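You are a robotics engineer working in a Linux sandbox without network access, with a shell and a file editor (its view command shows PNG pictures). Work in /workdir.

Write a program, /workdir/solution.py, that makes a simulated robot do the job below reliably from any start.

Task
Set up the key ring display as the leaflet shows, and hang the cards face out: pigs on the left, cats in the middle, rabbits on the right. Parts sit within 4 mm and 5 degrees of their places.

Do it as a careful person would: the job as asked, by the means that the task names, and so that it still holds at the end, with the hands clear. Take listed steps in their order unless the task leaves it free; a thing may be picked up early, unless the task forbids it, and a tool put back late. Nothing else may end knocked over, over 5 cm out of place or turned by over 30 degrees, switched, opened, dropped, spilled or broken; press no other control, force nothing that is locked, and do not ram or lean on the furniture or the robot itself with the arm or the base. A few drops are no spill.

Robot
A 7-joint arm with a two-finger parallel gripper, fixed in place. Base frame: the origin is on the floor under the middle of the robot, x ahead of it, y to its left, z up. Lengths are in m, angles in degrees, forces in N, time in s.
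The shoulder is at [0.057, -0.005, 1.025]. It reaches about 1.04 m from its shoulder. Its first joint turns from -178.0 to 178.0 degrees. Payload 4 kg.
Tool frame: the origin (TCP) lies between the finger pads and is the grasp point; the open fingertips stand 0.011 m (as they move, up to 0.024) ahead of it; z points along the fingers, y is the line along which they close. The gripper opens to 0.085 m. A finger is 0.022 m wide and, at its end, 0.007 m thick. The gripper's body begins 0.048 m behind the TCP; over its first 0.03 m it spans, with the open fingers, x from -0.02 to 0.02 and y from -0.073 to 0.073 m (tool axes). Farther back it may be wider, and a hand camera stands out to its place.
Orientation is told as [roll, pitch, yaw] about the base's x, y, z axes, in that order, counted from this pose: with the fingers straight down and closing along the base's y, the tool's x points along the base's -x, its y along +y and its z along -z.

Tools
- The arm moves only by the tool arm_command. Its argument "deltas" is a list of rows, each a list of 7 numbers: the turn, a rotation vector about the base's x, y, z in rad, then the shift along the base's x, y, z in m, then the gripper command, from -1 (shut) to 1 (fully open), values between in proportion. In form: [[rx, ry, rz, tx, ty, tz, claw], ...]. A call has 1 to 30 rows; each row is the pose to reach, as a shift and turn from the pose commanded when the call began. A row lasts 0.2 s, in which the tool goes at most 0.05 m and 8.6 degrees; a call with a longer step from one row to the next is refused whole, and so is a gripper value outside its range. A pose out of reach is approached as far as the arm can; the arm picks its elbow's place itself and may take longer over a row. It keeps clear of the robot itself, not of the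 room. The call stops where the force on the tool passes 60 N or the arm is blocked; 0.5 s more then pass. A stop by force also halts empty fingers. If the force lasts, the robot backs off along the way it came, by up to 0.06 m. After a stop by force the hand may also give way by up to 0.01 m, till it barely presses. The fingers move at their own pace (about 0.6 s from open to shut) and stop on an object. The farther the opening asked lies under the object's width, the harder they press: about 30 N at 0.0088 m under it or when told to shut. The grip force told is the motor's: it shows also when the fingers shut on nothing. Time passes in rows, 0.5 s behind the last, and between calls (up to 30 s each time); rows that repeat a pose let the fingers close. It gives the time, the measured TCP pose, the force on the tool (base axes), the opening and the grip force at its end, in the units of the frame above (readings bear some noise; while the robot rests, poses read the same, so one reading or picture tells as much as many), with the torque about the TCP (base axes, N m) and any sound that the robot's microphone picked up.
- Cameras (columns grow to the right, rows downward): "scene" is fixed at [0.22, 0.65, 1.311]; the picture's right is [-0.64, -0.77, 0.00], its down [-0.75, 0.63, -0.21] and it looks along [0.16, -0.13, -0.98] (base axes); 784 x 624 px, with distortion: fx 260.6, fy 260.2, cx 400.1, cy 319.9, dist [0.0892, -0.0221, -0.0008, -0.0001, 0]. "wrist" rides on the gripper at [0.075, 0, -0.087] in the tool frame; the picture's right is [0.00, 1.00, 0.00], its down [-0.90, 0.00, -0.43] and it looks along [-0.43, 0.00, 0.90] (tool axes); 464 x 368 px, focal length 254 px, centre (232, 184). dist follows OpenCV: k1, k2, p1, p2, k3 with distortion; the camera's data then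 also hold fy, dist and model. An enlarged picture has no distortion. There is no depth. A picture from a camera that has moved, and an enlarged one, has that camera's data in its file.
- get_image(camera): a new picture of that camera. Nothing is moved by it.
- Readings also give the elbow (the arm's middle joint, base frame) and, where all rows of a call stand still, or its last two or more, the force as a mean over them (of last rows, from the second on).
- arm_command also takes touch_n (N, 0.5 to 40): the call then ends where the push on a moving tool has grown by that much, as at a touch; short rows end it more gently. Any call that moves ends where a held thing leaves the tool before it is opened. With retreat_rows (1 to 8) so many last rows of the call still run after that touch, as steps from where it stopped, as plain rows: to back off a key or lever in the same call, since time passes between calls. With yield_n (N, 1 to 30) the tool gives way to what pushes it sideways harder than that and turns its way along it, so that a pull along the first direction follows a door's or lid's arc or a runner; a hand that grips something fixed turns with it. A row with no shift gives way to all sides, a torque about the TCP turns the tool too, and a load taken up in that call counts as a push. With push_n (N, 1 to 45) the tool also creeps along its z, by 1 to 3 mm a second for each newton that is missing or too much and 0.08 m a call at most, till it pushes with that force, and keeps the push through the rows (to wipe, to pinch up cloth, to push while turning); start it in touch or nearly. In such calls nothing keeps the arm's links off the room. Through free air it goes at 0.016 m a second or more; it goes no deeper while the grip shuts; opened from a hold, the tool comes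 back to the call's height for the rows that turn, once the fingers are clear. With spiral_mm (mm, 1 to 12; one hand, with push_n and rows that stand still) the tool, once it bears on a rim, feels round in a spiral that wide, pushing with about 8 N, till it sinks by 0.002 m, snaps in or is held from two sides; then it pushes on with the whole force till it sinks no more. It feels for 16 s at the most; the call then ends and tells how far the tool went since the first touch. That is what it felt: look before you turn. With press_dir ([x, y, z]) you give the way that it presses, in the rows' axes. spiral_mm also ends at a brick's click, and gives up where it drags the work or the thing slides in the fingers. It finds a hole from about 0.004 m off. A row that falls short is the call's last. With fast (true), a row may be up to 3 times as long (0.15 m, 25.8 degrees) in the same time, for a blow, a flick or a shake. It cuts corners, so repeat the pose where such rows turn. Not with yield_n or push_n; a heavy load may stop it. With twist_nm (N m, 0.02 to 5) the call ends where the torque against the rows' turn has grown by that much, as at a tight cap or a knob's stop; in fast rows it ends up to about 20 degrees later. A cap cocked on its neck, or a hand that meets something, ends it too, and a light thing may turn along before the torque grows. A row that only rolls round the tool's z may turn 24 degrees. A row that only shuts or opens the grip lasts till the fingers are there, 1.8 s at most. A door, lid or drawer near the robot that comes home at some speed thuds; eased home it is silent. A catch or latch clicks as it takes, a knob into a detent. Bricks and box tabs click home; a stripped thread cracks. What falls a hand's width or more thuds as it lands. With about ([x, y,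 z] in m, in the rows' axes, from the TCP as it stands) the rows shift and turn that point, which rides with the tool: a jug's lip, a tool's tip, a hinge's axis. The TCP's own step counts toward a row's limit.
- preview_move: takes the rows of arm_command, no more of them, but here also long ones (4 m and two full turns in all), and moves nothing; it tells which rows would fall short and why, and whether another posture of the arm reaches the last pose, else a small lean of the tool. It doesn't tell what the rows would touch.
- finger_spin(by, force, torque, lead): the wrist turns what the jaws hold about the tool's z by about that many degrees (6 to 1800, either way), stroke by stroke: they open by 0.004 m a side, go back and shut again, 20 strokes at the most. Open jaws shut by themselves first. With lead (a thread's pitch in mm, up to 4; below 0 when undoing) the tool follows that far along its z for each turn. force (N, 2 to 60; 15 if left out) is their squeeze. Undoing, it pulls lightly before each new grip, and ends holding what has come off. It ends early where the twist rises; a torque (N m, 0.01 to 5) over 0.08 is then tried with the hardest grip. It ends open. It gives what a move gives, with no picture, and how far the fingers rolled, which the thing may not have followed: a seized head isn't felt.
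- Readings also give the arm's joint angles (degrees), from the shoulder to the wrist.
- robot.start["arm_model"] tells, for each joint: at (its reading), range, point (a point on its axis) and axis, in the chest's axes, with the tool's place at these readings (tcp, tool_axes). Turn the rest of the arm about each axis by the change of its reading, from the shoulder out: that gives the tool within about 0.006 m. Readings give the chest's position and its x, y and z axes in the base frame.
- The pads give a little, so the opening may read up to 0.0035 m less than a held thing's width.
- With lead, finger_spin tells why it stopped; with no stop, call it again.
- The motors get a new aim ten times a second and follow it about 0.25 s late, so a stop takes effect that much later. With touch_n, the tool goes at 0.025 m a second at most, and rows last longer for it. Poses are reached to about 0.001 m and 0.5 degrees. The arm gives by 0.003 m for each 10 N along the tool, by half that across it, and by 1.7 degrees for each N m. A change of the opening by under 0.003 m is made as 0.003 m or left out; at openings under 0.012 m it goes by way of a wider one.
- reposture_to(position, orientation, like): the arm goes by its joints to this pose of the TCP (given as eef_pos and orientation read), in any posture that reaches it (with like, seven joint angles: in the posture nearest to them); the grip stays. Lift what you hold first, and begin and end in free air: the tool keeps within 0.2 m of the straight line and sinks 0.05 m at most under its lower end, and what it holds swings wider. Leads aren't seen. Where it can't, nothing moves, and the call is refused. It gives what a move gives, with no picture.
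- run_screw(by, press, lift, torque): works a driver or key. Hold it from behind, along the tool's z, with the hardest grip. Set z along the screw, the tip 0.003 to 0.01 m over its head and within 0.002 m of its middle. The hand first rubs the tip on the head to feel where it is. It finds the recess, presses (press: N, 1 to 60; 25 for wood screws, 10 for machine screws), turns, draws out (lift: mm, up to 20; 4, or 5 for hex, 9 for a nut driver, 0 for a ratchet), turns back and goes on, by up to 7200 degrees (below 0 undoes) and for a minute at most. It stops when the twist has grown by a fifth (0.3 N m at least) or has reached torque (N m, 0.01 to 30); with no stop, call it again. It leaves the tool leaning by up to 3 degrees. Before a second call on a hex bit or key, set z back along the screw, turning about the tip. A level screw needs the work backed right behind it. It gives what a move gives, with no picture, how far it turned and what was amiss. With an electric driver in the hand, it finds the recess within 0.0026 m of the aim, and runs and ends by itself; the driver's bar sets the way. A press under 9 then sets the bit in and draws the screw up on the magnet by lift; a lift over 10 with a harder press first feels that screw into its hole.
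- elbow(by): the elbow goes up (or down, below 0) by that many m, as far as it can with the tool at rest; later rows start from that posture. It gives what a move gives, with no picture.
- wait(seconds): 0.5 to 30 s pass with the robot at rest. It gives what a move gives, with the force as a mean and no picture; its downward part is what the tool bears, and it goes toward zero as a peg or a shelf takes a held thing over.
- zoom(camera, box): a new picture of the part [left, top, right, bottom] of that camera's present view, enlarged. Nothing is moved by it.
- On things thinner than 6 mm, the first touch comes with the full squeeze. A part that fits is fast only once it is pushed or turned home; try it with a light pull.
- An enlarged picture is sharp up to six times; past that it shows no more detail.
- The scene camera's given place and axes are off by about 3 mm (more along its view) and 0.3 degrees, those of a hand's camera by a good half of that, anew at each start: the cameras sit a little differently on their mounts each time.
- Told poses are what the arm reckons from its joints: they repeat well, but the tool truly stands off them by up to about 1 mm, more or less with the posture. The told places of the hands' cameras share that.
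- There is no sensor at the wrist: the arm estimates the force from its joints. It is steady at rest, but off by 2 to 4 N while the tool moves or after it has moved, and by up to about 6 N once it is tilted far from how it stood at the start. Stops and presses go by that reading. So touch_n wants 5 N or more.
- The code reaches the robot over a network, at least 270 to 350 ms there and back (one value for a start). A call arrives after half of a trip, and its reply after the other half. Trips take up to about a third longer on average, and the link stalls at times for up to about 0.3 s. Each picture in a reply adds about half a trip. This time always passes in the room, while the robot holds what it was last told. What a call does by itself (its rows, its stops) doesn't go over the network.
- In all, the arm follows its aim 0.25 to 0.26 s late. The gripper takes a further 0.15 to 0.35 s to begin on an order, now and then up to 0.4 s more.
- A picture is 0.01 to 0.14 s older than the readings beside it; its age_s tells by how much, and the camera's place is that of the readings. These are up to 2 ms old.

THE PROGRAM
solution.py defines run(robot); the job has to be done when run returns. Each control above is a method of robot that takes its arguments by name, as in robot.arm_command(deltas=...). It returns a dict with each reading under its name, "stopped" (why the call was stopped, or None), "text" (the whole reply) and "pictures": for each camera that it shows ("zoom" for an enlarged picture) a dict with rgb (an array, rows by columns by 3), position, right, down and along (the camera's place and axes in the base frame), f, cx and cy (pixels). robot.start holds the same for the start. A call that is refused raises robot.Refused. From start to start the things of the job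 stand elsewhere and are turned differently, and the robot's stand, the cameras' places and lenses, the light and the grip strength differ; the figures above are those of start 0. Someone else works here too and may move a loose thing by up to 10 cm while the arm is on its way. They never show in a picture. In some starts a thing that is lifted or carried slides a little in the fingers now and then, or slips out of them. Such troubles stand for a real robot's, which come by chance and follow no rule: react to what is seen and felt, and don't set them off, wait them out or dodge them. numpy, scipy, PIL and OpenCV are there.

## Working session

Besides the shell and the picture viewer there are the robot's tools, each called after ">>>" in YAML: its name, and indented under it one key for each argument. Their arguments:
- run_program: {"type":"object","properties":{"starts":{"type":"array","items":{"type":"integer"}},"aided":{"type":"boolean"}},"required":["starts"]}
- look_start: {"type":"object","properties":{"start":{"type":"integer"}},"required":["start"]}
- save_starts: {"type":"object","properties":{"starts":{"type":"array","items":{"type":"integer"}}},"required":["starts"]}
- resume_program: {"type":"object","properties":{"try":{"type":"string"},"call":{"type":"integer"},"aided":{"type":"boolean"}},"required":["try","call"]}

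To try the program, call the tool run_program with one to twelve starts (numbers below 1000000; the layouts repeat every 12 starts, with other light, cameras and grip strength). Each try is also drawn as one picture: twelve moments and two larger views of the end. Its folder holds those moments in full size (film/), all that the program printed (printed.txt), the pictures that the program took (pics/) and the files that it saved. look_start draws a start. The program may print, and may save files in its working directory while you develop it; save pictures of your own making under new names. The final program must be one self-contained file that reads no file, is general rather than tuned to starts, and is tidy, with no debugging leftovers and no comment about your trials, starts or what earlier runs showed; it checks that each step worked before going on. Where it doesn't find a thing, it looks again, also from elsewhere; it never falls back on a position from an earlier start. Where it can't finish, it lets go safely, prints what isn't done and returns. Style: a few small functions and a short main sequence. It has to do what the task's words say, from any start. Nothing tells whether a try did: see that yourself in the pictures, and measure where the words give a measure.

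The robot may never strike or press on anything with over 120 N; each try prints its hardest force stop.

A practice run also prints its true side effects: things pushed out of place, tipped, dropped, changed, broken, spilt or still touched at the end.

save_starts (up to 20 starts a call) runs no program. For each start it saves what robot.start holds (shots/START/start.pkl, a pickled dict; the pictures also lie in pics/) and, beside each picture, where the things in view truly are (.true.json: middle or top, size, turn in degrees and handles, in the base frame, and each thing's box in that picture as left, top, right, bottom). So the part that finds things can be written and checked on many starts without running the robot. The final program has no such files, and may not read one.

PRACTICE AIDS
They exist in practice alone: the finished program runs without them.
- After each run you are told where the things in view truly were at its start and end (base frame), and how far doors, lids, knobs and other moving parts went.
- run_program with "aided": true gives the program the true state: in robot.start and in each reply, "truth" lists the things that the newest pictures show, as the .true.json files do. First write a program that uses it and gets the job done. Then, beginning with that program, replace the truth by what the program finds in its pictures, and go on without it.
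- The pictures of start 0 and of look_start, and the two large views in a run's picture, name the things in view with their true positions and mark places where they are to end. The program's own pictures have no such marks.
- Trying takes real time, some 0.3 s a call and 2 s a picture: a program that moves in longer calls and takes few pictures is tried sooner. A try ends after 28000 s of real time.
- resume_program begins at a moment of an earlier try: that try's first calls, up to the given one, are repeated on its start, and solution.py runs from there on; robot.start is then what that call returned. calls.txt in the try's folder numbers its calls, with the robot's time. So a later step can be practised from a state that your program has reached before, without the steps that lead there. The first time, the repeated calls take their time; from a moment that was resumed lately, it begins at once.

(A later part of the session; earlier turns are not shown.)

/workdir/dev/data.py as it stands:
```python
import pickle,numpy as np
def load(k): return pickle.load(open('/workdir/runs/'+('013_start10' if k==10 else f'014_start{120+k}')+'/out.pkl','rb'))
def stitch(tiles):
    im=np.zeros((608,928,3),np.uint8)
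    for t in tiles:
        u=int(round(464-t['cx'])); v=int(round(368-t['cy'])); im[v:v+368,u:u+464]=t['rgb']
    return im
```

```bash
cd /workdir; cat src/h_camera.py src/g_bench.py; cat dev/lib.py
```

```text
# ---------------------------------------------------------------- the cameras

def camera_of(picture):
    return facing(picture["along"], picture["right"], picture["position"])


def white_of(images):
    """The tones of white, from pictures that mostly show the wooden bench."""
    samples = np.concatenate([tones(rgb)[::4, ::4].reshape(-1, 3) for rgb in images])
    return np.median(samples, 0) + WHITE_FROM_BENCH


def view_of(picture, white, mount=EYE, hand=NO_BOXES):
    centre = np.array([picture["cx"], picture["cy"]]) - 0.5
    return View(picture["rgb"], camera_of(picture) @ mount, picture["f"], centre, white, hand)


def board_frame(picture):
    """The frame of the kit's board, from its three pale holders in a picture of the scene camera."""
    lens = np.array([[picture["f"], 0, picture["cx"]], [0, picture.get("fy", picture["f"]), picture["cy"]], [0, 0, 1]])
    rgb = cv2.undistort(picture["rgb"], lens, np.array(picture.get("dist", np.zeros(5))))
    middle = rgb[len(rgb) // 4:-len(rgb) // 4, rgb.shape[1] // 3:-rgb.shape[1] // 3]
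    view = view_of(dict(picture, rgb=rgb), white_of([middle]))
    holders = Kind(joined(*[(kind.shape, T) for kind, T in PACKING.items()]), "bright wood", 1, [EYE],
                   least=(0.25, 0.25, 0.05))
    rays = patches(view, holders.colour, 15, lambda rays: rays[:, 2] < 0, 20000)
    tops = view.eye + rays * ((BENCH_HEIGHT + 0.02 - view.eye[2]) / rays[:, 2:]) - 0.02 * Z
    poses = shift(tops) @ turn(Z, rng.uniform(0, 360, len(rays))) @ inv(rng.choice(list(PACKING.values()), len(rays)))
    away = origin(poses) - SHOULDER
    poses = poses[((unit(away) * poses[:, :3, 1]).sum(1) > 0.7) & (norm(away, axis=1) < 0.9)][:3000]
    if len(poses):
        poses = best_few(poses, match(holders.shape, poses, [view], 0.015), 8)
        found = fit(holders, poses, [view], leeway(0.1, 4, 20, 6))
        if found is not None:
            return level(found)
    raise Trouble("the kit is not to be seen")


def pads():
    """The grey strips on the sides of the open fingers, in the tool frame."""
    shape, tip = Shape("pads", 1.5), fingertip(OPEN) / MM - 3.3
    for s in (-1, 1):
        for y in (44 * s, 49.1 * s):
            shape.line([(11, y, tip - 32), (11, y, tip - 2)], X)
        shape.line([(11, 42.5 * s, tip), (11, 48.6 * s, tip)], X, weight=3)
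        shape.face(np.array([11, 46.5 * s, tip - 16]) * MM, Y * 2 * MM, Z * 15 * MM, "grey")
    return Kind(shape, "grey", 1, [])


class HandCamera:
    """The wrist camera: its told place on the tool, the error of its mount, and its white."""

    def __init__(self, arm):
        picture = arm.robot.start["pictures"]["wrist"]
        self.arm, self.lens, self.mount, self.white = arm, inv(arm.tool) @ camera_of(picture), EYE, None
        self.f, self.centre = picture["f"], np.array([picture["cx"], picture["cy"]])
        self.size = np.array(picture["rgb"].shape[1::-1])

    def pixels(self, tool, points):
        local = apply(inv(tool @ self.lens @ self.mount), points)
        return local[:, :2] / np.maximum(local[:, 2:], 0.01) * self.f + self.centre

    def zoom(self, corner, size):
        frame = [int(value) for value in (*corner, *(corner + size))]
        return self.arm.robot.zoom(camera="wrist", box=frame)["pictures"]["zoom"]

    def view(self, picture, hand):
        """The view of a picture, with these boxes in the tool frame in the way."""
        return view_of(picture, self.white, self.mount, camera_of(picture) @ inv(self.lens) @ hand)

    def close_up(self, points, screens):
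        """An enlarged view of these points."""
        pixels = np.clip(self.pixels(self.arm.tool, points), 0, self.size)
        share = np.clip(((np.ptp(pixels, axis=0) + 24) / self.size).max(), 1 / 6, 1)
        size = np.round(self.size * share)
        corner = np.clip((pixels.min(0) + pixels.max(0) - size) // 2, 0, self.size - size)
        view = self.view(self.zoom(corner, size), hand_screens(self.arm.width))
        view.screen(screens)
        return view

    def wide_picture(self):
        """The picture at twice its sharpness, put together from four enlarged ones."""
        (width, height), half = self.size, self.size // 2
        corners = [np.array([u, v]) for u in (0, half[0]) for v in (0, height // 3)]
        tiles = [self.zoom(corner, half) for corner in corners]
        total = np.zeros((height + height // 3 * 2, 2 * width, 4), np.float32)
        ramp = np.minimum(np.arange(height) + 1, height - np.arange(height))[:, None, None]
        for (u, v), tile in zip(corners, tiles):
            total[2 * v:2 * v + height, 2 * u:2 * u + width] += np.dstack([tile["rgb"], np.ones((height, width))]) * ramp
        return dict(tiles[0], rgb=total[..., :3] / total[..., 3:])

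    def calibrate(self, white):
        """Note the white, and find the error of the mount from where the open fingers show."""
        tool, strips, size = self.arm.tool, pads(), self.size // 4
        middles = self.pixels(tool, apply(tool, np.array([[0.011, y, -0.008] for y in (-0.046, 0.046)])))
        views = [view_of(self.zoom(middle - size / 2, size), white) for middle in middles.round()]
        found = fit(strips, [tool] * 4, views, leeway(0.01, 0.01, 3, 3))
        if found is None:
            raise Trouble("the fingers don't show in the hand's camera")
        self.white, self.mount = white, shift(-origin(inv(tool) @ found) @ self.lens[:3, :3])

    def aimed(self, target, way, distance, across):
        """The tool pose from which the camera looks along way at a target, with across to the picture's right."""
        return facing(way, across, target - distance * unit(way)) @ inv(self.lens)

    def sight(self, tool, points, areas, screens):
        """How well the camera would see a surface, given by points and normals times areas, from this tool pose."""
        eye, pixels = origin(tool @ self.lens), self.pixels(tool, points)
        seen = (np.abs(pixels - self.size / 2) < self.size / 2 - 8).all(1) & ~hidden(eye, points, screens)
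        facing_eye = np.maximum((unit(eye - points) * areas).sum(1), 0) / norm(areas, axis=1).sum()
        return seen @ (facing_eye * np.minimum(0.2 / norm(eye - points, axis=1), 1) ** 0.5)


# ---------------------------------------------------------------- finding things on the bench

WORK_AREA = box(1070, (-215, 340), 2000)


def lowest(shape, poses):
    """The height of the lowest corner at each pose."""
    return apply(poses[..., None, :, :] @ shape.boxes, CORNERS)[..., 2].min((-1, -2))


def within(region, points):
    return (np.abs(apply(inv(region), points)) < 1).all(-1)


def all_boxes(things, part="boxes"):
    return np.concatenate([NO_BOXES] + [getattr(thing, part) for thing in things])


def best_few(poses, scores, count):
    """The best poses that differ from each other."""
    poses, kept = poses[np.argsort(-scores)], []
    while len(poses) and len(kept) < count:
        kept.append(poses[0])
        distance, angle = apart(poses, poses[0])
        poses = poses[(distance > 0.015) | (angle > 25)]
    return np.array(kept)


def patches(view, colour, join, wanted, count=800):
    """Rays through the patches of a colour, most of them near a patch's middle; gaps of join pixels are closed."""
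    mask = cv2.morphologyEx(np.uint8(view.map(colour, 2) > 0.1), cv2.MORPH_CLOSE, np.ones((join, join)))
    _, labels, stats, middles = cv2.connectedComponentsWithStats(mask)
    rows, columns = np.nonzero(labels)
    pixels, labels = np.stack([columns, rows], 1), labels[rows, columns]
    chance = wanted(view.rays(pixels)) / np.sqrt(stats[labels, cv2.CC_STAT_AREA])
    if not chance.any():
        return np.zeros((0, 3))
    drawn = rng.choice(len(pixels), count, p=chance / chance.sum())
    middles = middles[labels[drawn]]
    return view.rays(middles + (pixels[drawn] - middles) * rng.uniform(0, 1, (count, 1)) ** 2)


def frame_through(poses):
    """The frame of the board, from the poses of its holders."""
    seen, packed = origin(np.array(poses)), origin(np.array(list(PACKING.values())))
    twist = turn(Z, heading(seen[1:].mean(0) - seen[0]) - heading(packed[1:].mean(0) - packed[0]))
    return shift(seen.mean(0)) @ twist @ shift(-packed.mean(0))


class Bench:
    """What is known of the bench: the frame of the kit's board, and the things on and around it."""

    def __init__(self, frame):
        self.frame, self.things, self.placed = frame, [], {}

    def all(self, kind):
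        return [thing for thing in self.things if thing.kind is kind]

    def one(self, kind):
        if not self.all(kind):
            raise Trouble(f"the {kind.shape.name} is not to be seen")
        return self.all(kind)[0]

    def boxes(self, *without, part="boxes"):
        return all_boxes([thing for thing in self.things if thing not in without], part)

    def ground(self):
        return self.frame @ [BOARD, TABLE]

    def obstacles(self, *without):
        return np.concatenate([self.ground(), self.frame @ WALLS, self.boxes(*without)])

    def display(self):
        """The broad parts of the display so far, and all of them as one thing."""
        broad = {step: part for step, part in self.placed.items() if step.kind in (PLINTH, POST, PANEL, HEADER)}
        shape = joined(*[(step.kind.shape, step.pose) for step in broad])
        return broad.values(), Thing(Kind(shape, "red wood", 1, [EYE], least=(0.45, 0, 0)), level(self.one(PLINTH).pose))

    def stand(self, T):
        """Take the display to stand at this pose, with all its parts in their places."""
        for step, part in self.placed.items():
            part.pose = T @ step.rest

    def homes(self, kind):
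        """The poses in which a kind of part is packed."""
        if kind in LAID_OUT:
            return self.frame @ np.reshape(LAID_OUT[kind], (-1, 4, 4))
        holder, poses, _ = SLOTS[kind]
        return self.one(holder).pose @ poses @ (at(y=-3.3) @ turn(X, 6) if kind in CARDS else EYE)

    def floor(self):
        """The boxes that things can lie on."""
        return np.concatenate([self.ground(), all_boxes([thing for thing in self.things if thing.kind in (PLINTH, *PACKING)])])

    def holds(self, points):
        """Which points are on the part of the bench where things may lie."""
        return within(self.frame @ WORK_AREA, points) & ~within(self.one(LEAFLET).pose @ box(440, (0, 400), 1000), points)

    def guesses(self, kind, view):
        """Poses in which a thing would lie where the view shows its colour."""
        def reach(rays, height):
            return view.eye + rays * ((height - view.eye[2]) / rays[:, 2])[:, None]

        rays = np.concatenate([patches(view, kind.colour, join, lambda rays: self.holds(reach(rays, self.frame[2, 3])))
                               for join in (7, 55)])
        poses = turn(Z, rng.uniform(0, 360, len(rays))) @ rng.choice(kind.lies, len(rays))
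        if kind in CARDS and len(poses):
            poses = pose(spin(rng.normal(size=(len(rays), 3)) * 0.15)) @ poses
        heights = view.eye[2] + rays[:, 2] * np.minimum(entering(view.eye, rays, self.floor()), 2)
        poses[:, :3, 3] = reach(rays, heights - lowest(kind.shape, poses))
        return poses

    def search(self, kind, views):
        """Look all over the views for one more thing of a kind."""
        poses = self.homes(kind) if kind is LEAFLET else np.concatenate([self.guesses(kind, view) for view in views])
        if not len(poses):
            return None
        tilt = 12 if kind in CARDS else 2 if kind is FINIAL else 0.7
        poses = best_few(poses, match(kind.shape, poses, views, 4 * MM), 10)
        poses = best_few(*climb(kind.shape, poses, views, leeway(tilt, 10, 10, 4)), 8 // len(kind.alike) if kind in CARDS else 1)
        return fit(kind, products(poses, kind.alike), views, leeway(tilt / 2, 3, 3, 2))

    def missing(self):
        return [kind for kind in KINDS if len(self.all(kind)) < kind.count]

    def add(self, thing, views):
        self.things.append(thing)
        for view in views:
            view.screen(thing.screens, afresh=False)
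            for colour in {thing.kind.colour, "white"} if thing.kind in CARDS else {thing.kind.colour}:
                view.spend(colour, thing.boxes)

    def find(self, kind, starts, views, spread):
        """Add a thing of this kind at each of the starts where the views show one."""
        for start in starts[np.argsort(-match(kind.shape, starts, views, 2 * MM))]:
            if len(self.all(kind)) < kind.count and agreement(kind, start, views)[1] > 0.5 * kind.least[1]:
                found = fit(kind, [start] * 2, views, spread)
                if found is not None:
                    self.add(Thing(kind, settled(kind, found)), views)


import sys,glob,json,pickle,time
sys.path.insert(0,'/workdir/dev')
for f in sorted(glob.glob('/workdir/src/*.py')): exec(compile(open(f).read(),f,'exec'))
np.set_printoptions(linewidth=200,suppress=True,precision=2)
def fileview(f,white=np.float32([-0.02,-0.01,4.9]),corr=EYE):
    j=json.load(open(f[:-4]+'.json')); return picview(dict(j,rgb=cv2.imread(f)[...,::-1]),white,corr)
def picview(j,white=np.float32([-0.02,-0.01,4.9]),corr=EYE):
    C=facing(j['along'],j['right'],j['position'])@corr
    v=View(j['rgb'],C,j['f'],np.array([j['cx'],j['cy']])-0.5,white); v.raw=j['rgb']; return v
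def draw(v,items,k=1,screens=NO_BOXES):
    im=cv2.resize(np.ascontiguousarray(np.uint8(getattr(v,'raw',v.rgb))[...,::-1]),None,fx=k,fy=k,interpolation=cv2.INTER_CUBIC)
    for s,T in items:
        m=apply(T,s.edges[:,0]); e=s.edges[:,1]@T[:3,:3].T; e=unit(e)*np.minimum(norm(e,axis=1),0.008)[:,None]
        ok=showing(s,apply(inv(T),v.eye[None]))[0]&~hidden(v.eye,m,np.concatenate([screens,T@s.screens]))
        for a,b in zip((v.pixels(m-e/4)[ok]+0.5)*k-0.5,(v.pixels(m+e/4)[ok]+0.5)*k-0.5):
            if abs(a).max()<5000: cv2.line(im,tuple(np.int32(a*16)),tuple(np.int32(b*16)),(255,0,0) if 'blue' not in s.name else (0,0,255),1,cv2.LINE_AA,4)
    return im
def rect(v,T,xr,yr,n=460):
    """plane z=0 of T, mm ranges, with ticks"""
    s=max(xr[1]-xr[0],yr[1]-yr[0])/n
    x,y=np.meshgrid(xr[0]+s*np.arange(n),yr[1]-s*np.arange(n))
    p=v.pixels(apply(T,np.stack([x,y,0*x],-1).reshape(-1,3)*MM)).reshape(n,n,2)
    im=cv2.remap(np.ascontiguousarray(v.raw[...,::-1]),np.float32(p),None,cv2.INTER_CUBIC)
    g=[t for t in (2,5,10,20,50) if t/s>=36][0]
    for t in np.arange(-400,400,g):
        u=int(round((t-xr[0])/s)); w=int(round((yr[1]-t)/s))
        if 0<=u<n: im[::3,u]=(255,0,0); cv2.putText(im,str(t),(u+1,10),0,0.35,(255,255,0),1)
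        if 0<=w<n: im[w,::3]=(255,0,0); cv2.putText(im,str(t),(1,w-1),0,0.35,(255,255,0),1)
    return im
def mont(I,cols,out='/workdir/tmp/a.png'):
    h=max(i.shape[0] for i in I); w=max(i.shape[1] for i in I)
    I=[cv2.copyMakeBorder(i,0,h-i.shape[0]+2,0,w-i.shape[1]+2,0) for i in I]
    while len(I)%cols: I.append(np.zeros_like(I[0]))
    cv2.imwrite(out,np.vstack([np.hstack(I[i:i+cols]) for i in range(0,len(I),cols)]))
from data import load,stitch
def toolof(r): return pose(Rotation.from_euler("xyz", r["orientation"], degrees=True).as_matrix()@FLIP,r['eef_pos'])
def pads_(width,a=1.5,b=6.6,c=3.3):
    s=Shape('pads',1.5); w=width/2/MM; tip=fingertip(width)/MM-c
    for g in (-1,1):
        s.line([(11,g*(w+a),tip-32),(11,g*(w+a),tip-2)],X).line([(11,g*w,tip),(11,g*(w+b-0.5),tip)],X,weight=3).line([(11,g*(w+b),tip-2),(11,g*(w+b),tip-32)],X)
        s.face(np.array([11,g*(w+4),tip-16])*MM,Y*2*MM,Z*15*MM,'grey')
    return s
def calib(o,**k):
    tl=[t for ts,r in o['survey'] for t in ts[::2]]; white=np.float32(np.median(np.concatenate([tones(t['rgb'])[::4,::4].reshape(-1,3) for t in tl]),0)+WHITE_FROM_BENCH)
    ts,r=o['fing'][0]; T=toolof(r); V=[picview(t,white) for t in ts]; s=pads_(r['width'],**k); sp=leeway(0.01,0.01,3,3)
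    P=climb(s,np.array([T]*3),V,sp); P=P[0][P[1].argmax()]; P=refine(s,P,T,V,sp)
    return white,shift(-origin(inv(T)@P)@LENS[:3,:3])
LOGS=[]
LENS = facing([-0.43, 0, 0.903], Y, [0.075, 0, -0.087])
def FITLOG(kind,start,best,views,shares,ok,axes): LOGS.append((kind and kind.shape.name,shares,ok))
NAMED={q.shape.name:q for q in [LEAFLET,PLINTH,HEADER,*CARDS,FINIAL,PANEL,POST,PEG,*PACKING]}
def benchof(k):
    th,F=pickle.load(open(f'/workdir/tmp/bench{k}.pkl','rb')); B=Bench(F); B.things=[Thing(NAMED[n],P) for n,P in th]; return B
def LOG(*a): LOGS.append(a)
def stitched(tiles,white,corr):
    im=np.float32(tiles[0]['rgb']); W=np.zeros((608,928,3),np.float32); N=np.zeros((608,928,1),np.float32)
    ramp=np.minimum(np.minimum(np.arange(368)+1,368-np.arange(368)),120)[:,None,None]
    for t in tiles:
        u=int(round(464-t['cx'])); v=int(round(368-t['cy'])); W[v:v+368,u:u+464]+=t['rgb']*ramp; N[v:v+368,u:u+464]+=ramp
    return picview(dict(tiles[0],rgb=W/N),white,corr)
def survey_views(o):
    white,corr=calib(o); V=[]
    for tiles,r in o['survey']:
        v=stitched(tiles,white,corr); v.screen(toolof(r)@hand_boxes(0.085)[:7]); V.append(v)
    return V
def plan_view(B,extra=[]):
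    im=np.full((230,400,3),255,np.uint8)
    def px(p): q=apply(inv(B.frame),p)[:,:2]/MM; return np.int32(np.stack([q[:,0]*0.38+200,140-q[:,1]*0.38],1))
    col={'pink':(180,120,255),'yellow':(0,200,255),'blue':(255,120,0),'green':(0,160,0),'white':(0,0,0),'red wood':(40,70,160)}
    for b,c in [(B.frame@BOARD,(200,200,200))]+[(b,col.get(t.kind.colour,(120,170,190))) for t in B.things for b in t.boxes]+extra:
        cv2.polylines(im,[cv2.convexHull(px(apply(b,CORNERS)))],True,c,1)
    P=B.one(PLINTH).pose; cv2.line(im,*px(apply(P,np.array([[-.08,-.052,0],[.08,-.052,0]]))).tolist(),(0,0,255),2)
    return im
class FakeArm(Arm):
    def __init__(self): pass
def state(run,call):
    st=pickle.load(open(glob.glob(f'/workdir/runs/{run}*/state/{call}.pkl')[0],'rb')); arm=FakeArm()
    e=Lookout.__new__(Lookout); e.arm,e.surveys=arm,1; e.camera=HandCamera.__new__(HandCamera); vars(e.camera).update(st['cam'],arm=arm)
    e.bench=b=Bench(st['frame']); b.things=[Thing(NAMED[n],P) for n,P in st['things']]; b.placed={STEPS[s]:b.things[t] for s,t in st['placed'].items()}
    arm.asked,arm.hold,arm.held=st['asked'],st['hold'],None if st['held'] is None else b.things[st['held']]
    arm.joints,arm.tool,arm.width=st['joints'],st['tool'],st['armwidth']; h=Handler(e); h.width=st['width']; return h
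def fitdata(run,n):
    name,start,best,axes,vs=pickle.load(open(glob.glob(f'/workdir/runs/{run}*/fits/{n}.pkl')[0],'rb')); V=[]
    for png,C,f,c,w,scr in vs:
        v=View(cv2.imdecode(png,1),C,f,c,w); v.raw=cv2.imdecode(png,1); v.screen(scr); v.scr=scr; V.append(v)
    return NAMED[name],start,best,axes,V
def bf(B,T): L=inv(B.frame)@T; return '%s x%s z%s'%((origin(L)/MM).round(1),L[:3,0],L[:3,2])
def same_cam(v,ref,xr,yr):
    """v resampled into ref's intrinsics (same camera pose assumed), cropped"""
    x,y=np.meshgrid(np.arange(*xr),np.arange(*yr)); p=(np.stack([x,y],-1)-ref.centre)/ref.f*v.f+v.centre
    return cv2.remap(np.ascontiguousarray(v.raw[...,::-1]),np.float32(p),None,cv2.INTER_CUBIC)
def toolat(run,call):
    import re
    for l in open(glob.glob(f'/workdir/runs/{run}*/moves.txt')[0]):
        if l.split()[0]==str(call):
            a=[np.array(x.split(),float) for x in re.findall(r'\[([^\]]*)\]',l.split(' q ')[0])]
            return toolof(dict(eef_pos=a[-2]*MM,orientation=a[-1]))
```

```bash
cd /workdir; for s in 13 19 33; do echo == $s; grep -v "fit#" runs/054_start$s/log.txt | grep -v PEGS | cut -c1-170 | head -75; done; cat dev/hooks.py | head -90
```

```text
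== 13
0 1s look_over
20 54s missing [] undone [1, 2, 3, 4, 5, 6, 7, 8, 9, 10, 11, 12, 13, 14, 15, 16, 17, 18, 19]
20 54s set_plinth 
20 55s park header[-171 207 -3] x[-1 0.1 0] z[0.1 1 0] 
20 56s inspect header[-171 207 -3] x[-1 0.1 0] z[0.1 1 0]
22 80s pick header[-172 207 -2] x[-1 0.1 0] z[0.1 1 0] grip52@[30 7 0] z[0.9 -0.5 0] x[0.5 0.9 0] 
35 101s grasp -> True w54.0 g27
37 108s put rest header[-100 -130 103] x[0 0 -1] z[1 0 0] 
41 122s REFUSED reposture_to it found no way there; nothing moved
47 133s insert 0.0 -> True left -2.4 
49 137s inspect header[-100 -130 103] x[0 0 -1] z[1 0 0] 
53 146s drag 
61 157s grasp -> True w29.6 g25
65 173s inspect plinth[-1 -2 13] x[1 0 0] z[0 0 1] 
67 176s carry_out step1 post
67 177s pick post[-290 -127 16] x[0 0 1] z[-1 0 0] grip30@[-8 0 -2] z[-1 0 -0.3] x[-0.3 0 1] 
73 184s TROUBLE Trouble('the post has been moved') ['carry_out', 'bring', 'pick']
74 186s look_over
93 220s missing [] undone [1, 2, 3, 4, 5, 6, 7, 8, 9, 10, 11, 12, 13, 14, 15, 16, 17, 18, 19]
93 220s set_plinth 
93 220s carry_out step1 post
93 220s pick post[-240 -121 24] x[0 0 1] z[-1 0 0] grip30@[-8 0 -2] z[-1 0 -0.3] x[-0.3 0 1] 
96 231s pick post[-247 -124 16] x[0 0 1] z[-1 0 0] grip30@[-8 0 -2] z[-1 0 -0.3] x[-0.3 0 1] 
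104 239s grasp -> True w30.0 g28
106 242s put step1 post[-111 13 116] x[1 0 0] z[0 0 1] 
122 265s arm_command 7 F [1.3 -0.6 1.3] w30.0 STOP in row 7: the force on the tool chan 
123 267s arm_command 4 F [2.2 -1.3 2.4] w30.0 STOP in row 4: the force on the tool chan 
123 267s insert 0.0 -> True left 1.1 
127 272s carry_out step2 post
127 274s pick post[-290 -61 15] x[0 0 1] z[-1 0 0] grip30@[-8 0 0] z[-1 0 0] x[0 0 -1] 
139 292s grasp -> True w30.0 g23
141 296s put rest post[-200 -130 111] x[0 -1 0] z[0 0 1] 
141 296s TROUBLE Trouble('the arm found no way') ['carry_out', 'bring', 'put', 'travel']
141 296s park post[-288 -62 54] x[0 0 1] z[-1 0 0]
141 297s put rest post[-300 -130 15] x[0 0 1] z[1 0 0] 
146 309s arm_command 6 F [-0.3 -1.5 1.6] w30.0 STOP in row 6: the force on the tool chan 
146 309s insert 0.0 -> True left -0.2 
148 311s inspect post[-300 -130 15] x[0 0 1] z[1 0 0] 
150 315s look_over
172 357s missing [] undone [2, 3, 4, 5, 6, 7, 8, 9, 10, 11, 12, 13, 14, 15, 16, 17, 18, 19]
172 357s carry_out step2 post
172 357s pick post[-300 -129 14] x[0 0 1] z[1 0 0] grip30@[-8 0 0] z[-1 0 0] x[0 0 -1] 
180 368s grasp -> True w30.0 g22
182 371s put rest post[-200 -130 111] x[0 -1 0] z[0 0 1] 
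182 371s TROUBLE Trouble('the arm found no way') ['carry_out', 'bring', 'put', 'travel']
182 372s park post[-300 -130 55] x[0 0 1] z[1 0 0]
182 372s put rest post[-300 -130 15] x[0 0 1] z[1 0 0] 
186 377s insert 0.0 -> True left -0.1 
188 380s inspect post[-300 -130 15] x[0 0 1] z[1 0 0] 
190 383s look_over
213 418s missing [] undone [2, 3, 4, 5, 6, 7, 8, 9, 10, 11, 12, 13, 14, 15, 16, 17, 18, 19]
213 418s carry_out step2 post
213 419s pick post[-300 -129 15] x[0 0 1] z[1 0 0] grip30@[-8 0 0] z[-1 0 0] x[0 0 -1] 
221 432s grasp -> True w30.0 g22
223 436s put rest post[-200 -130 111] x[0 -1 0] z[0 0 1] 
223 436s TROUBLE Trouble('the arm found no way') ['carry_out', 'bring', 'put', 'travel']
223 436s park post[-300 -130 55] x[0 0 1] z[1 0 0]
223 436s put rest post[-300 -130 15] x[0 0 1] z[1 0 0] 
227 443s insert 0.0 -> True left 0.4 
229 447s inspect post[-300 -130 15] x[0 0 1] z[1 0 0] 
231 451s look_over
255 491s missing [] undone [2, 3, 4, 5, 6, 7, 8, 9, 10, 11, 12, 13, 14, 15, 16, 17, 18, 19]
255 491s carry_out step2 post
255 492s pick post[-299 -130 15] x[0 0 1] z[1 0 0] grip30@[-8 0 0] z[-1 0 0] x[0 0 -1] 
263 508s grasp -> True w30.0 g22
265 511s put rest post[-200 -130 111] x[0 -1 0] z[0 0 1] 
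265 511s TROUBLE Trouble('the arm found no way') ['carry_out', 'bring', 'put', 'travel']
265 511s park post[-299 -129 55] x[0 0 1] z[1 0 0]
265 512s put rest post[-300 -130 15] x[0 0 1] z[1 0 0] 
269 519s insert 0.0 -> True left -0.2 
271 522s inspect post[-300 -130 15] x[0 0 1] z[1 0 0] 
274 529s look_over
301 573s missing [] undone [2, 3, 4, 5, 6, 7, 8, 9, 10, 11, 12, 13, 14, 15, 16, 17, 18, 19]
301 573s carry_out step2 post
301 573s pick post[-299 -129 15] x[0 0 1] z[1 0 0] grip30@[-8 0 0] z[-1 0 0] x[0 0 -1] 
== 19
0 3s look_over
19 54s missing [] undone [1, 2, 3, 4, 5, 6, 7, 8, 9, 10, 11, 12, 13, 14, 15, 16, 17, 18, 19]
19 54s set_plinth 
19 55s park yellow card[144 -17 2] x[-0.7 0.7 0] z[-0.7 -0.7 0] 
19 66s pick yellow card[144 -17 2] x[-0.7 0.7 0] z[-0.7 -0.7 0] grip46@[0 -1 6] z[0 1 0.3] x[0 0.3 -1] 
27 83s grasp -> True w46.1 g8
29 98s put rest yellow card[125 -104 1] x[-1 0 0] z[0 -1 0] 
35 110s insert 0.0 -> True left 0.9 
37 114s inspect yellow card[125 -104 1] x[-1 0 0] z[0 -1 0] 
39 120s drag 
45 127s grasp -> True w29.6 g20
49 142s inspect plinth[0 41 14] x[1 0 0] z[0 0 1] 
51 145s carry_out step1 post
51 145s pick post[-289 -127 16] x[0 0 1] z[-1 0 0] grip30@[-8 0 -47] z[-1 0 -0.3] x[-0.3 0 1] 
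59 155s grasp -> True w29.9 g22
61 159s put step1 post[-110 53 116] x[1 0 0] z[0 0 1] 
65 167s put step1 post[-110 53 116] x[1 0 0] z[0 0 1] 
78 186s arm_command 7 F [-1.3 1.1 5.6] w29.9 
78 186s insert 0.0 -> True left -1.6 
82 190s carry_out step2 post
82 191s pick post[-289 -61 16] x[0 0 1] z[-1 0 0] grip30@[-8 0 0] z[-1 0 0] x[0 0 1] 
93 206s grasp -> True w29.9 g18
95 210s put rest post[-50 -104 111] x[1 0 0] z[0 0 1] 
103 230s arm_command 7 F [1 -1 5.8] w29.9 
103 230s insert 0.0 -> True left -1.7 
105 232s inspect post[-50 -104 111] x[1 0 0] z[0 0 1] 
108 258s pick post[-49 -105 110] x[1 0 0] z[0 0 1] grip30@[2 0 87] z[0.3 0 -1] x[-1 0 -0.3] 
119 269s grasp -> True w29.9 g18
121 273s put step2 post[112 57 116] x[-1 0 0] z[0 0 1] 
135 294s insert 0.0 -> True left 0.5 
139 298s carry_out step3 panel
139 299s pick panel[-294 72 49] x[1 0 0] z[0 0 1] grip15@[-48 0 23] z[-0.5 0 -0.9] x[-0.9 0 0.5] 
148 309s grasp -> True w14.8 g16
150 312s put step3 panel[0 56 71] x[1 0 0] z[0 0 1] 
169 340s arm_command 30 F [-1.2 1.2 -0.1] w15.1 STOP in row 24: the force on the tool cha 
170 343s arm_command 30 F [-1.5 0.5 0.7] w15.1 STOP in row 5: the force on the tool chan 
171 345s insert 0.0 -> False left 130.5 
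185 366s arm_command 8 F [-0.1 -0.5 4.6] w15.1 
187 371s arm_command 30 F [-0.1 -1 2] w15.1 STOP in row 3: the force on the tool chan 
188 373s insert 1.3 -> False left 194.6 
201 389s arm_command 9 F [-0.9 -0.6 0.4] w15.1 STOP in row 9: the force on the tool chan 
202 391s arm_command 3 F [-0.9 0.3 -0.6] w15.1 STOP in row 3: the force on the tool chan 
202 391s insert -1.3 -> False left 194.0 
217 412s arm_command 30 F [-1.6 -0.5 2.4] w15.1 STOP in row 3: the force on the tool chan 
218 414s insert 0.3 -> False left 194.1 
231 432s arm_command 9 F [-0.1 0 4.5] w14.8 
233 438s arm_command 30 F [0.2 -0.2 1.3] w14.8 STOP in row 3: the force on the tool chan 
234 440s insert 2.6 -> False left 193.4 
247 460s arm_command 9 F [0.3 0.4 -0.2] w14.8 STOP in row 9: the force on the tool chan 
248 463s arm_command 4 F [0.1 -0.2 1.9] w14.8 STOP in row 4: the force on the tool chan 
248 463s insert -2.6 -> False left 195.4 
249 466s TROUBLE Trouble('the panel did not go in') ['carry_out', 'bring', 'put']
249 466s park panel[4 59 311] x[1 0.1 0] z[0 0 1]
249 466s put rest panel[-75 -130 42] x[1 0 0] z[0 0 1] 
252 477s REFUSED reposture_to it found no way there; nothing moved
259 493s insert 0.0 -> True left -1.2 
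261 498s inspect panel[-75 -130 42] x[1 0 0] z[0 0 1] 
267 508s look_over
291 566s missing [] undone [3, 4, 5, 6, 7, 8, 9, 10, 11, 12, 13, 14, 15, 16, 17, 18, 19]
291 566s carry_out step3 panel
291 567s pick panel[-69 -130 42] x[1 0 0] z[0 0 1] grip15@[-17 0 22] z[-0.3 0 -0.9] x[-0.9 0 0.3] 
299 582s grasp -> True w14.8 g21
300 586s arm_command 6 F [-0.2 -0.7 -2.6] w5.3 STOP in row 6: the held thing left the to 
300 586s TROUBLE Trouble('a thing slipped out of the fingers') ['carry_out', 'bring', 'pick', 'line', 'follow', 'rows', 'note']
300 586s look_over
324 635s missing [] undone [3, 4, 5, 6, 7, 8, 9, 10, 11, 12, 13, 14, 15, 16, 17, 18, 19]
324 635s carry_out step3 panel
324 635s pick panel[-295 128 48] x[1 0 0] z[0 0 1] grip15@[26 0 23] z[-0.6 0 -0.8] x[0.8 0 -0.6] 
336 652s grasp -> True w15.1 g17
338 655s put rest panel[-75 -130 42] x[1 0 0] z[0 0 1] 
344 668s put rest panel[-75 -130 42] x[1 0 0] z[0 0 1] 
348 675s arm_command 6 F [-0.3 0.9 1.7] w14.8 STOP in row 6: the force on the tool chan 
349 678s arm_command 3 F [-0.1 0.2 1] w14.8 STOP in row 3: the force on the tool chan 
349 678s insert 0.0 -> True left 0.3 
351 681s inspect panel[-75 -130 42] x[1 0 0] z[0 0 1] 
== 33
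0 6s look_over
12 151s missing [] undone [1, 2, 3, 4, 5, 6, 7, 8, 9, 10, 11, 12, 13, 14, 15, 16, 17, 18, 19]
12 151s set_plinth 
12 151s drag 
23 174s grasp -> True w29.5 g29
27 191s inspect plinth[0 32 14] x[1 0 0] z[0 0 1] 
29 195s carry_out step1 post
29 195s pick post[-289 -127 16] x[0 0 1] z[-1 0 0] grip30@[-8 0 25] z[-1 0 0] x[0 0 -1] 
37 206s grasp -> True w29.9 g32
39 208s put step1 post[-109 46 117] x[1 0 0] z[0 0 1] 
44 217s TROUBLE Trouble('the plinth is hidden') ['carry_out', 'bring', 'put', 'check_mouths', 'follow_place', 'follow', 'in_sight']
44 217s park post[-109 45 180] x[1 0 0] z[0 0 1]
44 219s put rest post[0 -104 15] x[0 0 1] z[1 0 0] 
49 229s insert 0.0 -> True left -0.2 
51 232s inspect post[0 -104 15] x[0 0 1] z[1 0 0] 
53 236s look_over
70 265s missing [] undone [1, 2, 3, 4, 5, 6, 7, 8, 9, 10, 11, 12, 13, 14, 15, 16, 17, 18, 19]
70 265s set_plinth 
70 265s carry_out step1 post
70 266s pick post[0 -102 15] x[0 0 1] z[1 0 0] grip30@[-8 0 -2] z[-1 0 -0.3] x[-0.3 0 1] 
78 277s grasp -> True w29.9 g27
80 280s put step1 post[-109 46 116] x[1 0 0] z[0 0 1] 
95 303s insert 0.0 -> True left 0.0 
99 307s carry_out step2 post
99 309s pick post[-290 -61 15] x[0 0 1] z[-1 0 0] grip30@[-8 0 0] z[-1 0 0] x[0 0 1] 
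111 323s grasp -> True w29.9 g26
113 327s put rest post[-25 -104 111] x[1 0 0] z[0 0 1] 
120 340s arm_command 6 F [0.5 -0.8 4.6] w29.9 
120 340s insert 0.0 -> True left -0.7 
122 342s inspect post[-25 -104 111] x[1 0 0] z[0 0 1] 
129 351s pick post[-23 -104 110] x[1 0 0] z[0 0 1] grip30@[2 0 87] z[0.3 0 -1] x[-1 0 -0.3] 
139 361s grasp -> True w29.9 g26
141 363s put step2 post[111 41 116] x[-1 0 0] z[0 0 1] 
155 384s insert 0.0 -> True left -0.1 
159 388s carry_out step3 panel
159 390s pick panel[-296 73 48] x[1 0 0] z[0 0 1] grip15@[12 0 23] z[-0.5 0 -0.9] x[-0.9 0 0.5] 
169 402s grasp -> True w14.8 g26
171 406s put rest panel[-25 -104 42] x[-1 0 0] z[0 0 1] 
179 425s insert 0.0 -> True left -0.5 
181 429s inspect panel[-25 -104 42] x[-1 0 0] z[0 0 1] 
187 438s pick panel[-25 -105 42] x[-1 0 0] z[0 0 1] grip15@[-17 0 22] z[-0.3 0 -0.9] x[-0.9 0 0.3] 
198 450s grasp -> True w14.8 g30
200 453s put step3 panel[2 44 70] x[1 0 0] z[0 0 1] 
221 506s arm_command 5 F [-1.2 -0.8 5.4] w14.8 
221 506s insert 0.0 -> True left 0.7 
225 513s carry_out step4 panel
225 513s pick panel[-296 129 48] x[1 0 0] z[0 0 1] grip15@[26 0 23] z[-0.6 0 -0.8] x[-0.8 0 0.6] 
237 526s grasp -> True w14.8 g29
239 530s put step4 panel[1 44 155] x[1 0 0] z[0 0 1] 
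259 578s arm_command 7 F [-1 -0.7 4.6] w15.1 
259 578s insert 0.0 -> True left 1.7 
263 585s carry_out step5 header
263 585s inspect header[-295 18 32] x[-1 0 0] z[0 0 1]
267 592s pick header[-296 17 31] x[1 0 0] z[0 0 1] grip15@[-2 0 6] z[-0.3 0 -1] x[-1 0 0.3] 
275 603s grasp -> True w14.8 g29
277 610s put step5 header[1 44 223] x[1 0 0] z[0 0 1] 
296 632s insert 0.0 -> True left -0.5 
300 636s carry_out step6 finial
300 636s pick finial[295 -159 23] x[0.5 -0.9 0] z[0 0 1] grip21@[-2 0 -6] z[-0.3 0 -1] x[-1 0 0.3] 
309 645s grasp -> True w20.5 g14
311 647s put step6 finial[-113 47 240] x[1 0 0] z[0 0 1] 
326 670s insert 0.0 -> True left -0.5 
330 674s carry_out step7 finial
330 674s pick finial[410 -122 23] x[0.2 -1 0] z[0 0 1] grip21@[2 0 -3] z[0.3 0 -1] x[-1 0 -0.3] 
339 685s grasp -> True w20.5 g13
341 688s put step7 finial[117 42 241] x[1 0 0] z[0 0 1] 
354 709s insert 0.0 -> True left 0.2 
358 713s carry_out step8 peg
358 728s pick peg[263 -116 31] x[1 0 0] z[0 0 1] grip8@[1 0 16] z[0.5 0 -0.9] x[-0.9 0 -0.5] 
368 741s grasp -> True w7.9 g33
370 744s put step8 peg[-60 25 102] x[1 0 0] z[0 -1 0.2] 
387 771s push left 7.7 yield -0.1
389 774s push left 3.1 yield 0.1
391 777s push left 1.5 yield 0.1
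393 779s push left 0.5 yield 1.4

# ======== dev hooks
import re, os, pickle, time, traceback, sys
np.set_printoptions(linewidth=250, suppress=True, precision=2)
NAMED = {q.shape.name: q for q in KINDS}
class DEV: calls = 0; t0 = time.time(); depth = 0; nfit = 0; hands = None; log = None; troubles = 0; t = 0
class Halt(BaseException): pass
def LOG(*a): print('%d %.0fs ' % (DEV.calls, time.time() - DEV.t0) + re.sub(r'\.(?=[ \]])', '', re.sub(r'(?<=[ \[]) +| +(?=\])', '', ' '.join(map(str, a)))).replace('-0 ', '0 ').replace('-0]', '0]'), file=DEV.log, flush=True)
def bf(T):
    L = inv(DEV.hands.bench.frame) @ T if DEV.hands else T
    return '%s x%s z%s' % ((origin(L) / MM).round().astype(int), L[:3, 0].round(1), L[:3, 2].round(1))
def overlay(v, s, T):
    im = np.ascontiguousarray(np.uint8(np.clip(v.rgb, 0, 255))[..., ::-1])
    m = apply(T, s.edges[:, 0]); e = s.edges[:, 1] @ T[:3, :3].T; e = unit(e) * np.minimum(norm(e, axis=1), 0.006)[:, None]
    ok = showing(s, apply(inv(T), v.eye[None]))[0] & v.sees(s, T, s.edges[:, 0])
    for a, b in zip(v.pixels(m - e / 4)[ok], v.pixels(m + e / 4)[ok]):
        if abs(a).max() < 5000: cv2.line(im, tuple(np.int32(a * 16)), tuple(np.int32(b * 16)), (255, 0, 0) if 'blue' not in s.name else (0, 0, 255), 1, cv2.LINE_AA, 4)
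    return im
WORDS = {'pink card': 'pig', 'yellow card': 'cat', 'blue card': 'rabbit', 'peg': 'wooden peg', 'panel': 'peg panel', 'post': 'post', 'plinth': 'plinth', 'header': 'header', 'finial': 'finial'}
def err(kind, T, axes):
    c = [np.array(t['centre']) for t in getattr(DEV, 'truth', None) or [] if WORDS.get(kind.shape.name, '?') in t['name'] and 'centre' in t]
    mid = origin(T @ (at(z=-3.4) if kind is FINIAL else at(y=-6.3) if kind in CARDS else EYE))
    return 'ERR %s' % ((min((mid - q for q in c), key=norm) @ DEV.hands.bench.frame[:3, :3]) / MM).round(1) if c else ''
def FITLOG(kind, start, best, views, shares, ok, axes):
    if kind is None: return LOG(start)
    if views and views[0].size[0] > 500: return
    DEV.nfit += 1; d = (step_between(start, best).reshape(2, 3) @ axes)
    LOG('fit#%d' % DEV.nfit, kind.shape.name, shares[:2], np.degrees(d[0]).round(1), (d[1] / MM).round(1), err(kind, best, axes))
    if views and views[0].size[0] < 500:
        cv2.imwrite('fits/%d.jpg' % DEV.nfit, np.hstack([overlay(v, kind.shape, best) for v in views]))
        pickle.dump((kind.shape.name, start, best, axes, [(cv2.imencode('.png', v.raw)[1], v.camera, v.f, v.centre, v.white, v.scr) for v in views]), open('fits/%d.pkl' % DEV.nfit, 'wb'))
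_vi, _vs = View.__init__, View.screen
def vi(self, rgb, camera, f, centre, white, hand=NO_BOXES): self.scr = NO_BOXES; self.hand = hand; _vi(self, rgb, camera, f, centre, white, hand); self.raw, self.white = np.uint8(rgb), white
def vs(self, boxes, afresh=True): self.scr = np.concatenate([self.hand, boxes]) if afresh else np.concatenate([self.scr, boxes]); _vs(self, boxes, afresh)
View.__init__, View.screen = vi, vs
class Proxy:
    def __init__(self, robot): self.r, self.start, self.Refused = robot, robot.start, robot.Refused
    def __getattr__(self, name):
        def call(**k):
            DEV.calls += 1
            try: r = getattr(self.r, name)(**k)
            except self.Refused as e: DEV.calls -= 1; LOG('REFUSED', name, str(e)[:150]); raise
            if r.get('stopped') or ('touch_n' in k and norm(r['force'])>4.5) or 'thud' in r['text']:
                LOG(name, len(k.get('deltas', [])), 'F', np.round(r['force'], 1), 'w%.1f' % (r['width'] / MM), 'STOP ' + str(r['stopped'])[8:44] if r.get('stopped') else '', 'THUD' * ('thud' in r['text']))
            if name not in ('zoom', 'get_image'):
                print(DEV.calls, name[:3], len(k.get('deltas', [])), 'dt%.1f' % (r['t'] - DEV.t), (np.array(k['deltas'][-1][3:6]) / MM).round(1) if 'deltas' in k else '', (np.array(r['eef_pos']) / MM).round(1), np.round(r['orientation'], 1), 'q', np.round(r['joint angles']).astype(int), 'F', np.round(r['force'], 1), 'w%.1f' % (r['width'] / MM), r['stopped'] or '', file=DEV.log2, flush=True)
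                if CFG.get('film', 0) and DEV.calls >= CFG['film']: self.r.get_image(camera='wrist')
            DEV.t = r.get('t', DEV.t); DEV.truth = r.get('truth')
            if DEV.calls >= CFG.get('until', 1e9): raise Halt('until')
            if time.time() - DEV.t0 > CFG.get('limit', 3000): raise Halt('time')
            return r
        return call
def pegs():
    if not getattr(DEV, 'truth', None): return
    T = DEV.hands.arm.robot.r.get_image(camera='scene')['truth']; DEV.calls += 1
    P = [t for t in T if 'plinth' in t['name']][0]; R = turn(Z, P['yaw'])[:3, :3]
    rows = sorted(((t['centre'][2] > 0.9, ((np.array(t['centre']) - P['centre']) @ R / MM).round(1), t.get('tilt')) for t in T if 'wooden peg' in t['name'] and t['centre'][2] > 0.82), key=lambda r: (r[0], r[1][0]))
    LOG('PEGS', *['%s %s' % (r[1][1:], r[2]) for r in rows])
def save(tag):
    h = DEV.hands; b = h.bench; ix = b.things.index
    st = dict(things=[(t.kind.shape.name, t.pose) for t in b.things], placed={STEPS.index(s): ix(t) for s, t in b.placed.items() if t in b.things}, frame=b.frame,
              cam={k: v for k, v in vars(h.camera).items() if k != 'arm'}, held=ix(h.arm.held) if h.arm.held else None, hold=h.arm.hold, asked=h.arm.asked, width=h.width, tag=tag,
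              joints=h.arm.joints, tool=h.arm.tool, armwidth=h.arm.width)
    pickle.dump(st, open('state/%d.pkl' % DEV.calls, 'wb'))
def restore(st, arm):
    e = Lookout.__new__(Lookout); e.arm, e.surveys = arm, 1; e.camera = HandCamera.__new__(HandCamera); vars(e.camera).update(st['cam'], arm=arm)
    e.bench = b = Bench(st['frame']); b.things = [Thing(NAMED[n], P) for n, P in st['things']]; b.placed = {STEPS[s]: b.things[t] for s, t in st['placed'].items()}
    arm.gripped = arm.width; arm.asked, arm.hold, arm.held = st['asked'], st['hold'], None if st['held'] is None else b.things[st['held']]
    return e
def brief(a):
    if isinstance(a, Thing): return a.kind.shape.name + bf(a.pose)
    if isinstance(a, Place): return ('step%d ' % STEPS.index(a.drawn or a) if (a.drawn or a) in STEPS else 'slot ' if a.mouths else 'rest ') + a.kind.shape.name + (bf(a.pose) if a not in STEPS else '')
    if isinstance(a, Grip): return 'grip%.0f@%s z%s x%s' % (a.width / MM, (origin(a.pose @ shift(Z * fingertip(a.width))) / MM).round().astype(int), a.pose[:3, 2].round(1), a.pose[:3, 0].round(1))
    if isinstance(a, np.ndarray) and a.shape == (3,): return str((a / MM).round(1))
    return ''
def traced(owner, name, saves=False, result=False):
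    f = getattr(owner, name) if owner else globals()[name]
    def g(*a, **k):
        if name == 'carry_out' and STEPS.index(a[1]) > 8: pegs()
        if saves: save(name)
        if name == 'carry_out' and STEPS.index(a[1]) > CFG.get('last', 99): raise Halt('last step')
        if not result: LOG(name, *map(brief, a))
        DEV.depth += 1
        try: r = f(*a, **k)
        finally: DEV.depth -= 1
        if result: LOG(name, a[2] / MM if name == 'insert' else '', '->', r, 'left %.1f' % ((origin(DEV.hands.arm.held.pose) - origin(a[1].pose)) @ a[1].out / MM) if name == 'insert' else '', 'w%.1f g%.0f' % (DEV.hands.arm.width / MM, DEV.hands.arm.reply['gripper_force']) if name == 'grasp' else '')
        return r
    setattr(owner, name, g) if owner else globals().update({name: g})
for n in ('carry_out', 'put', 'pick'): traced(Handler, n, True)
for n in ('park', 'free', 'reseat', 'set_down'): traced(Handler, n)
```

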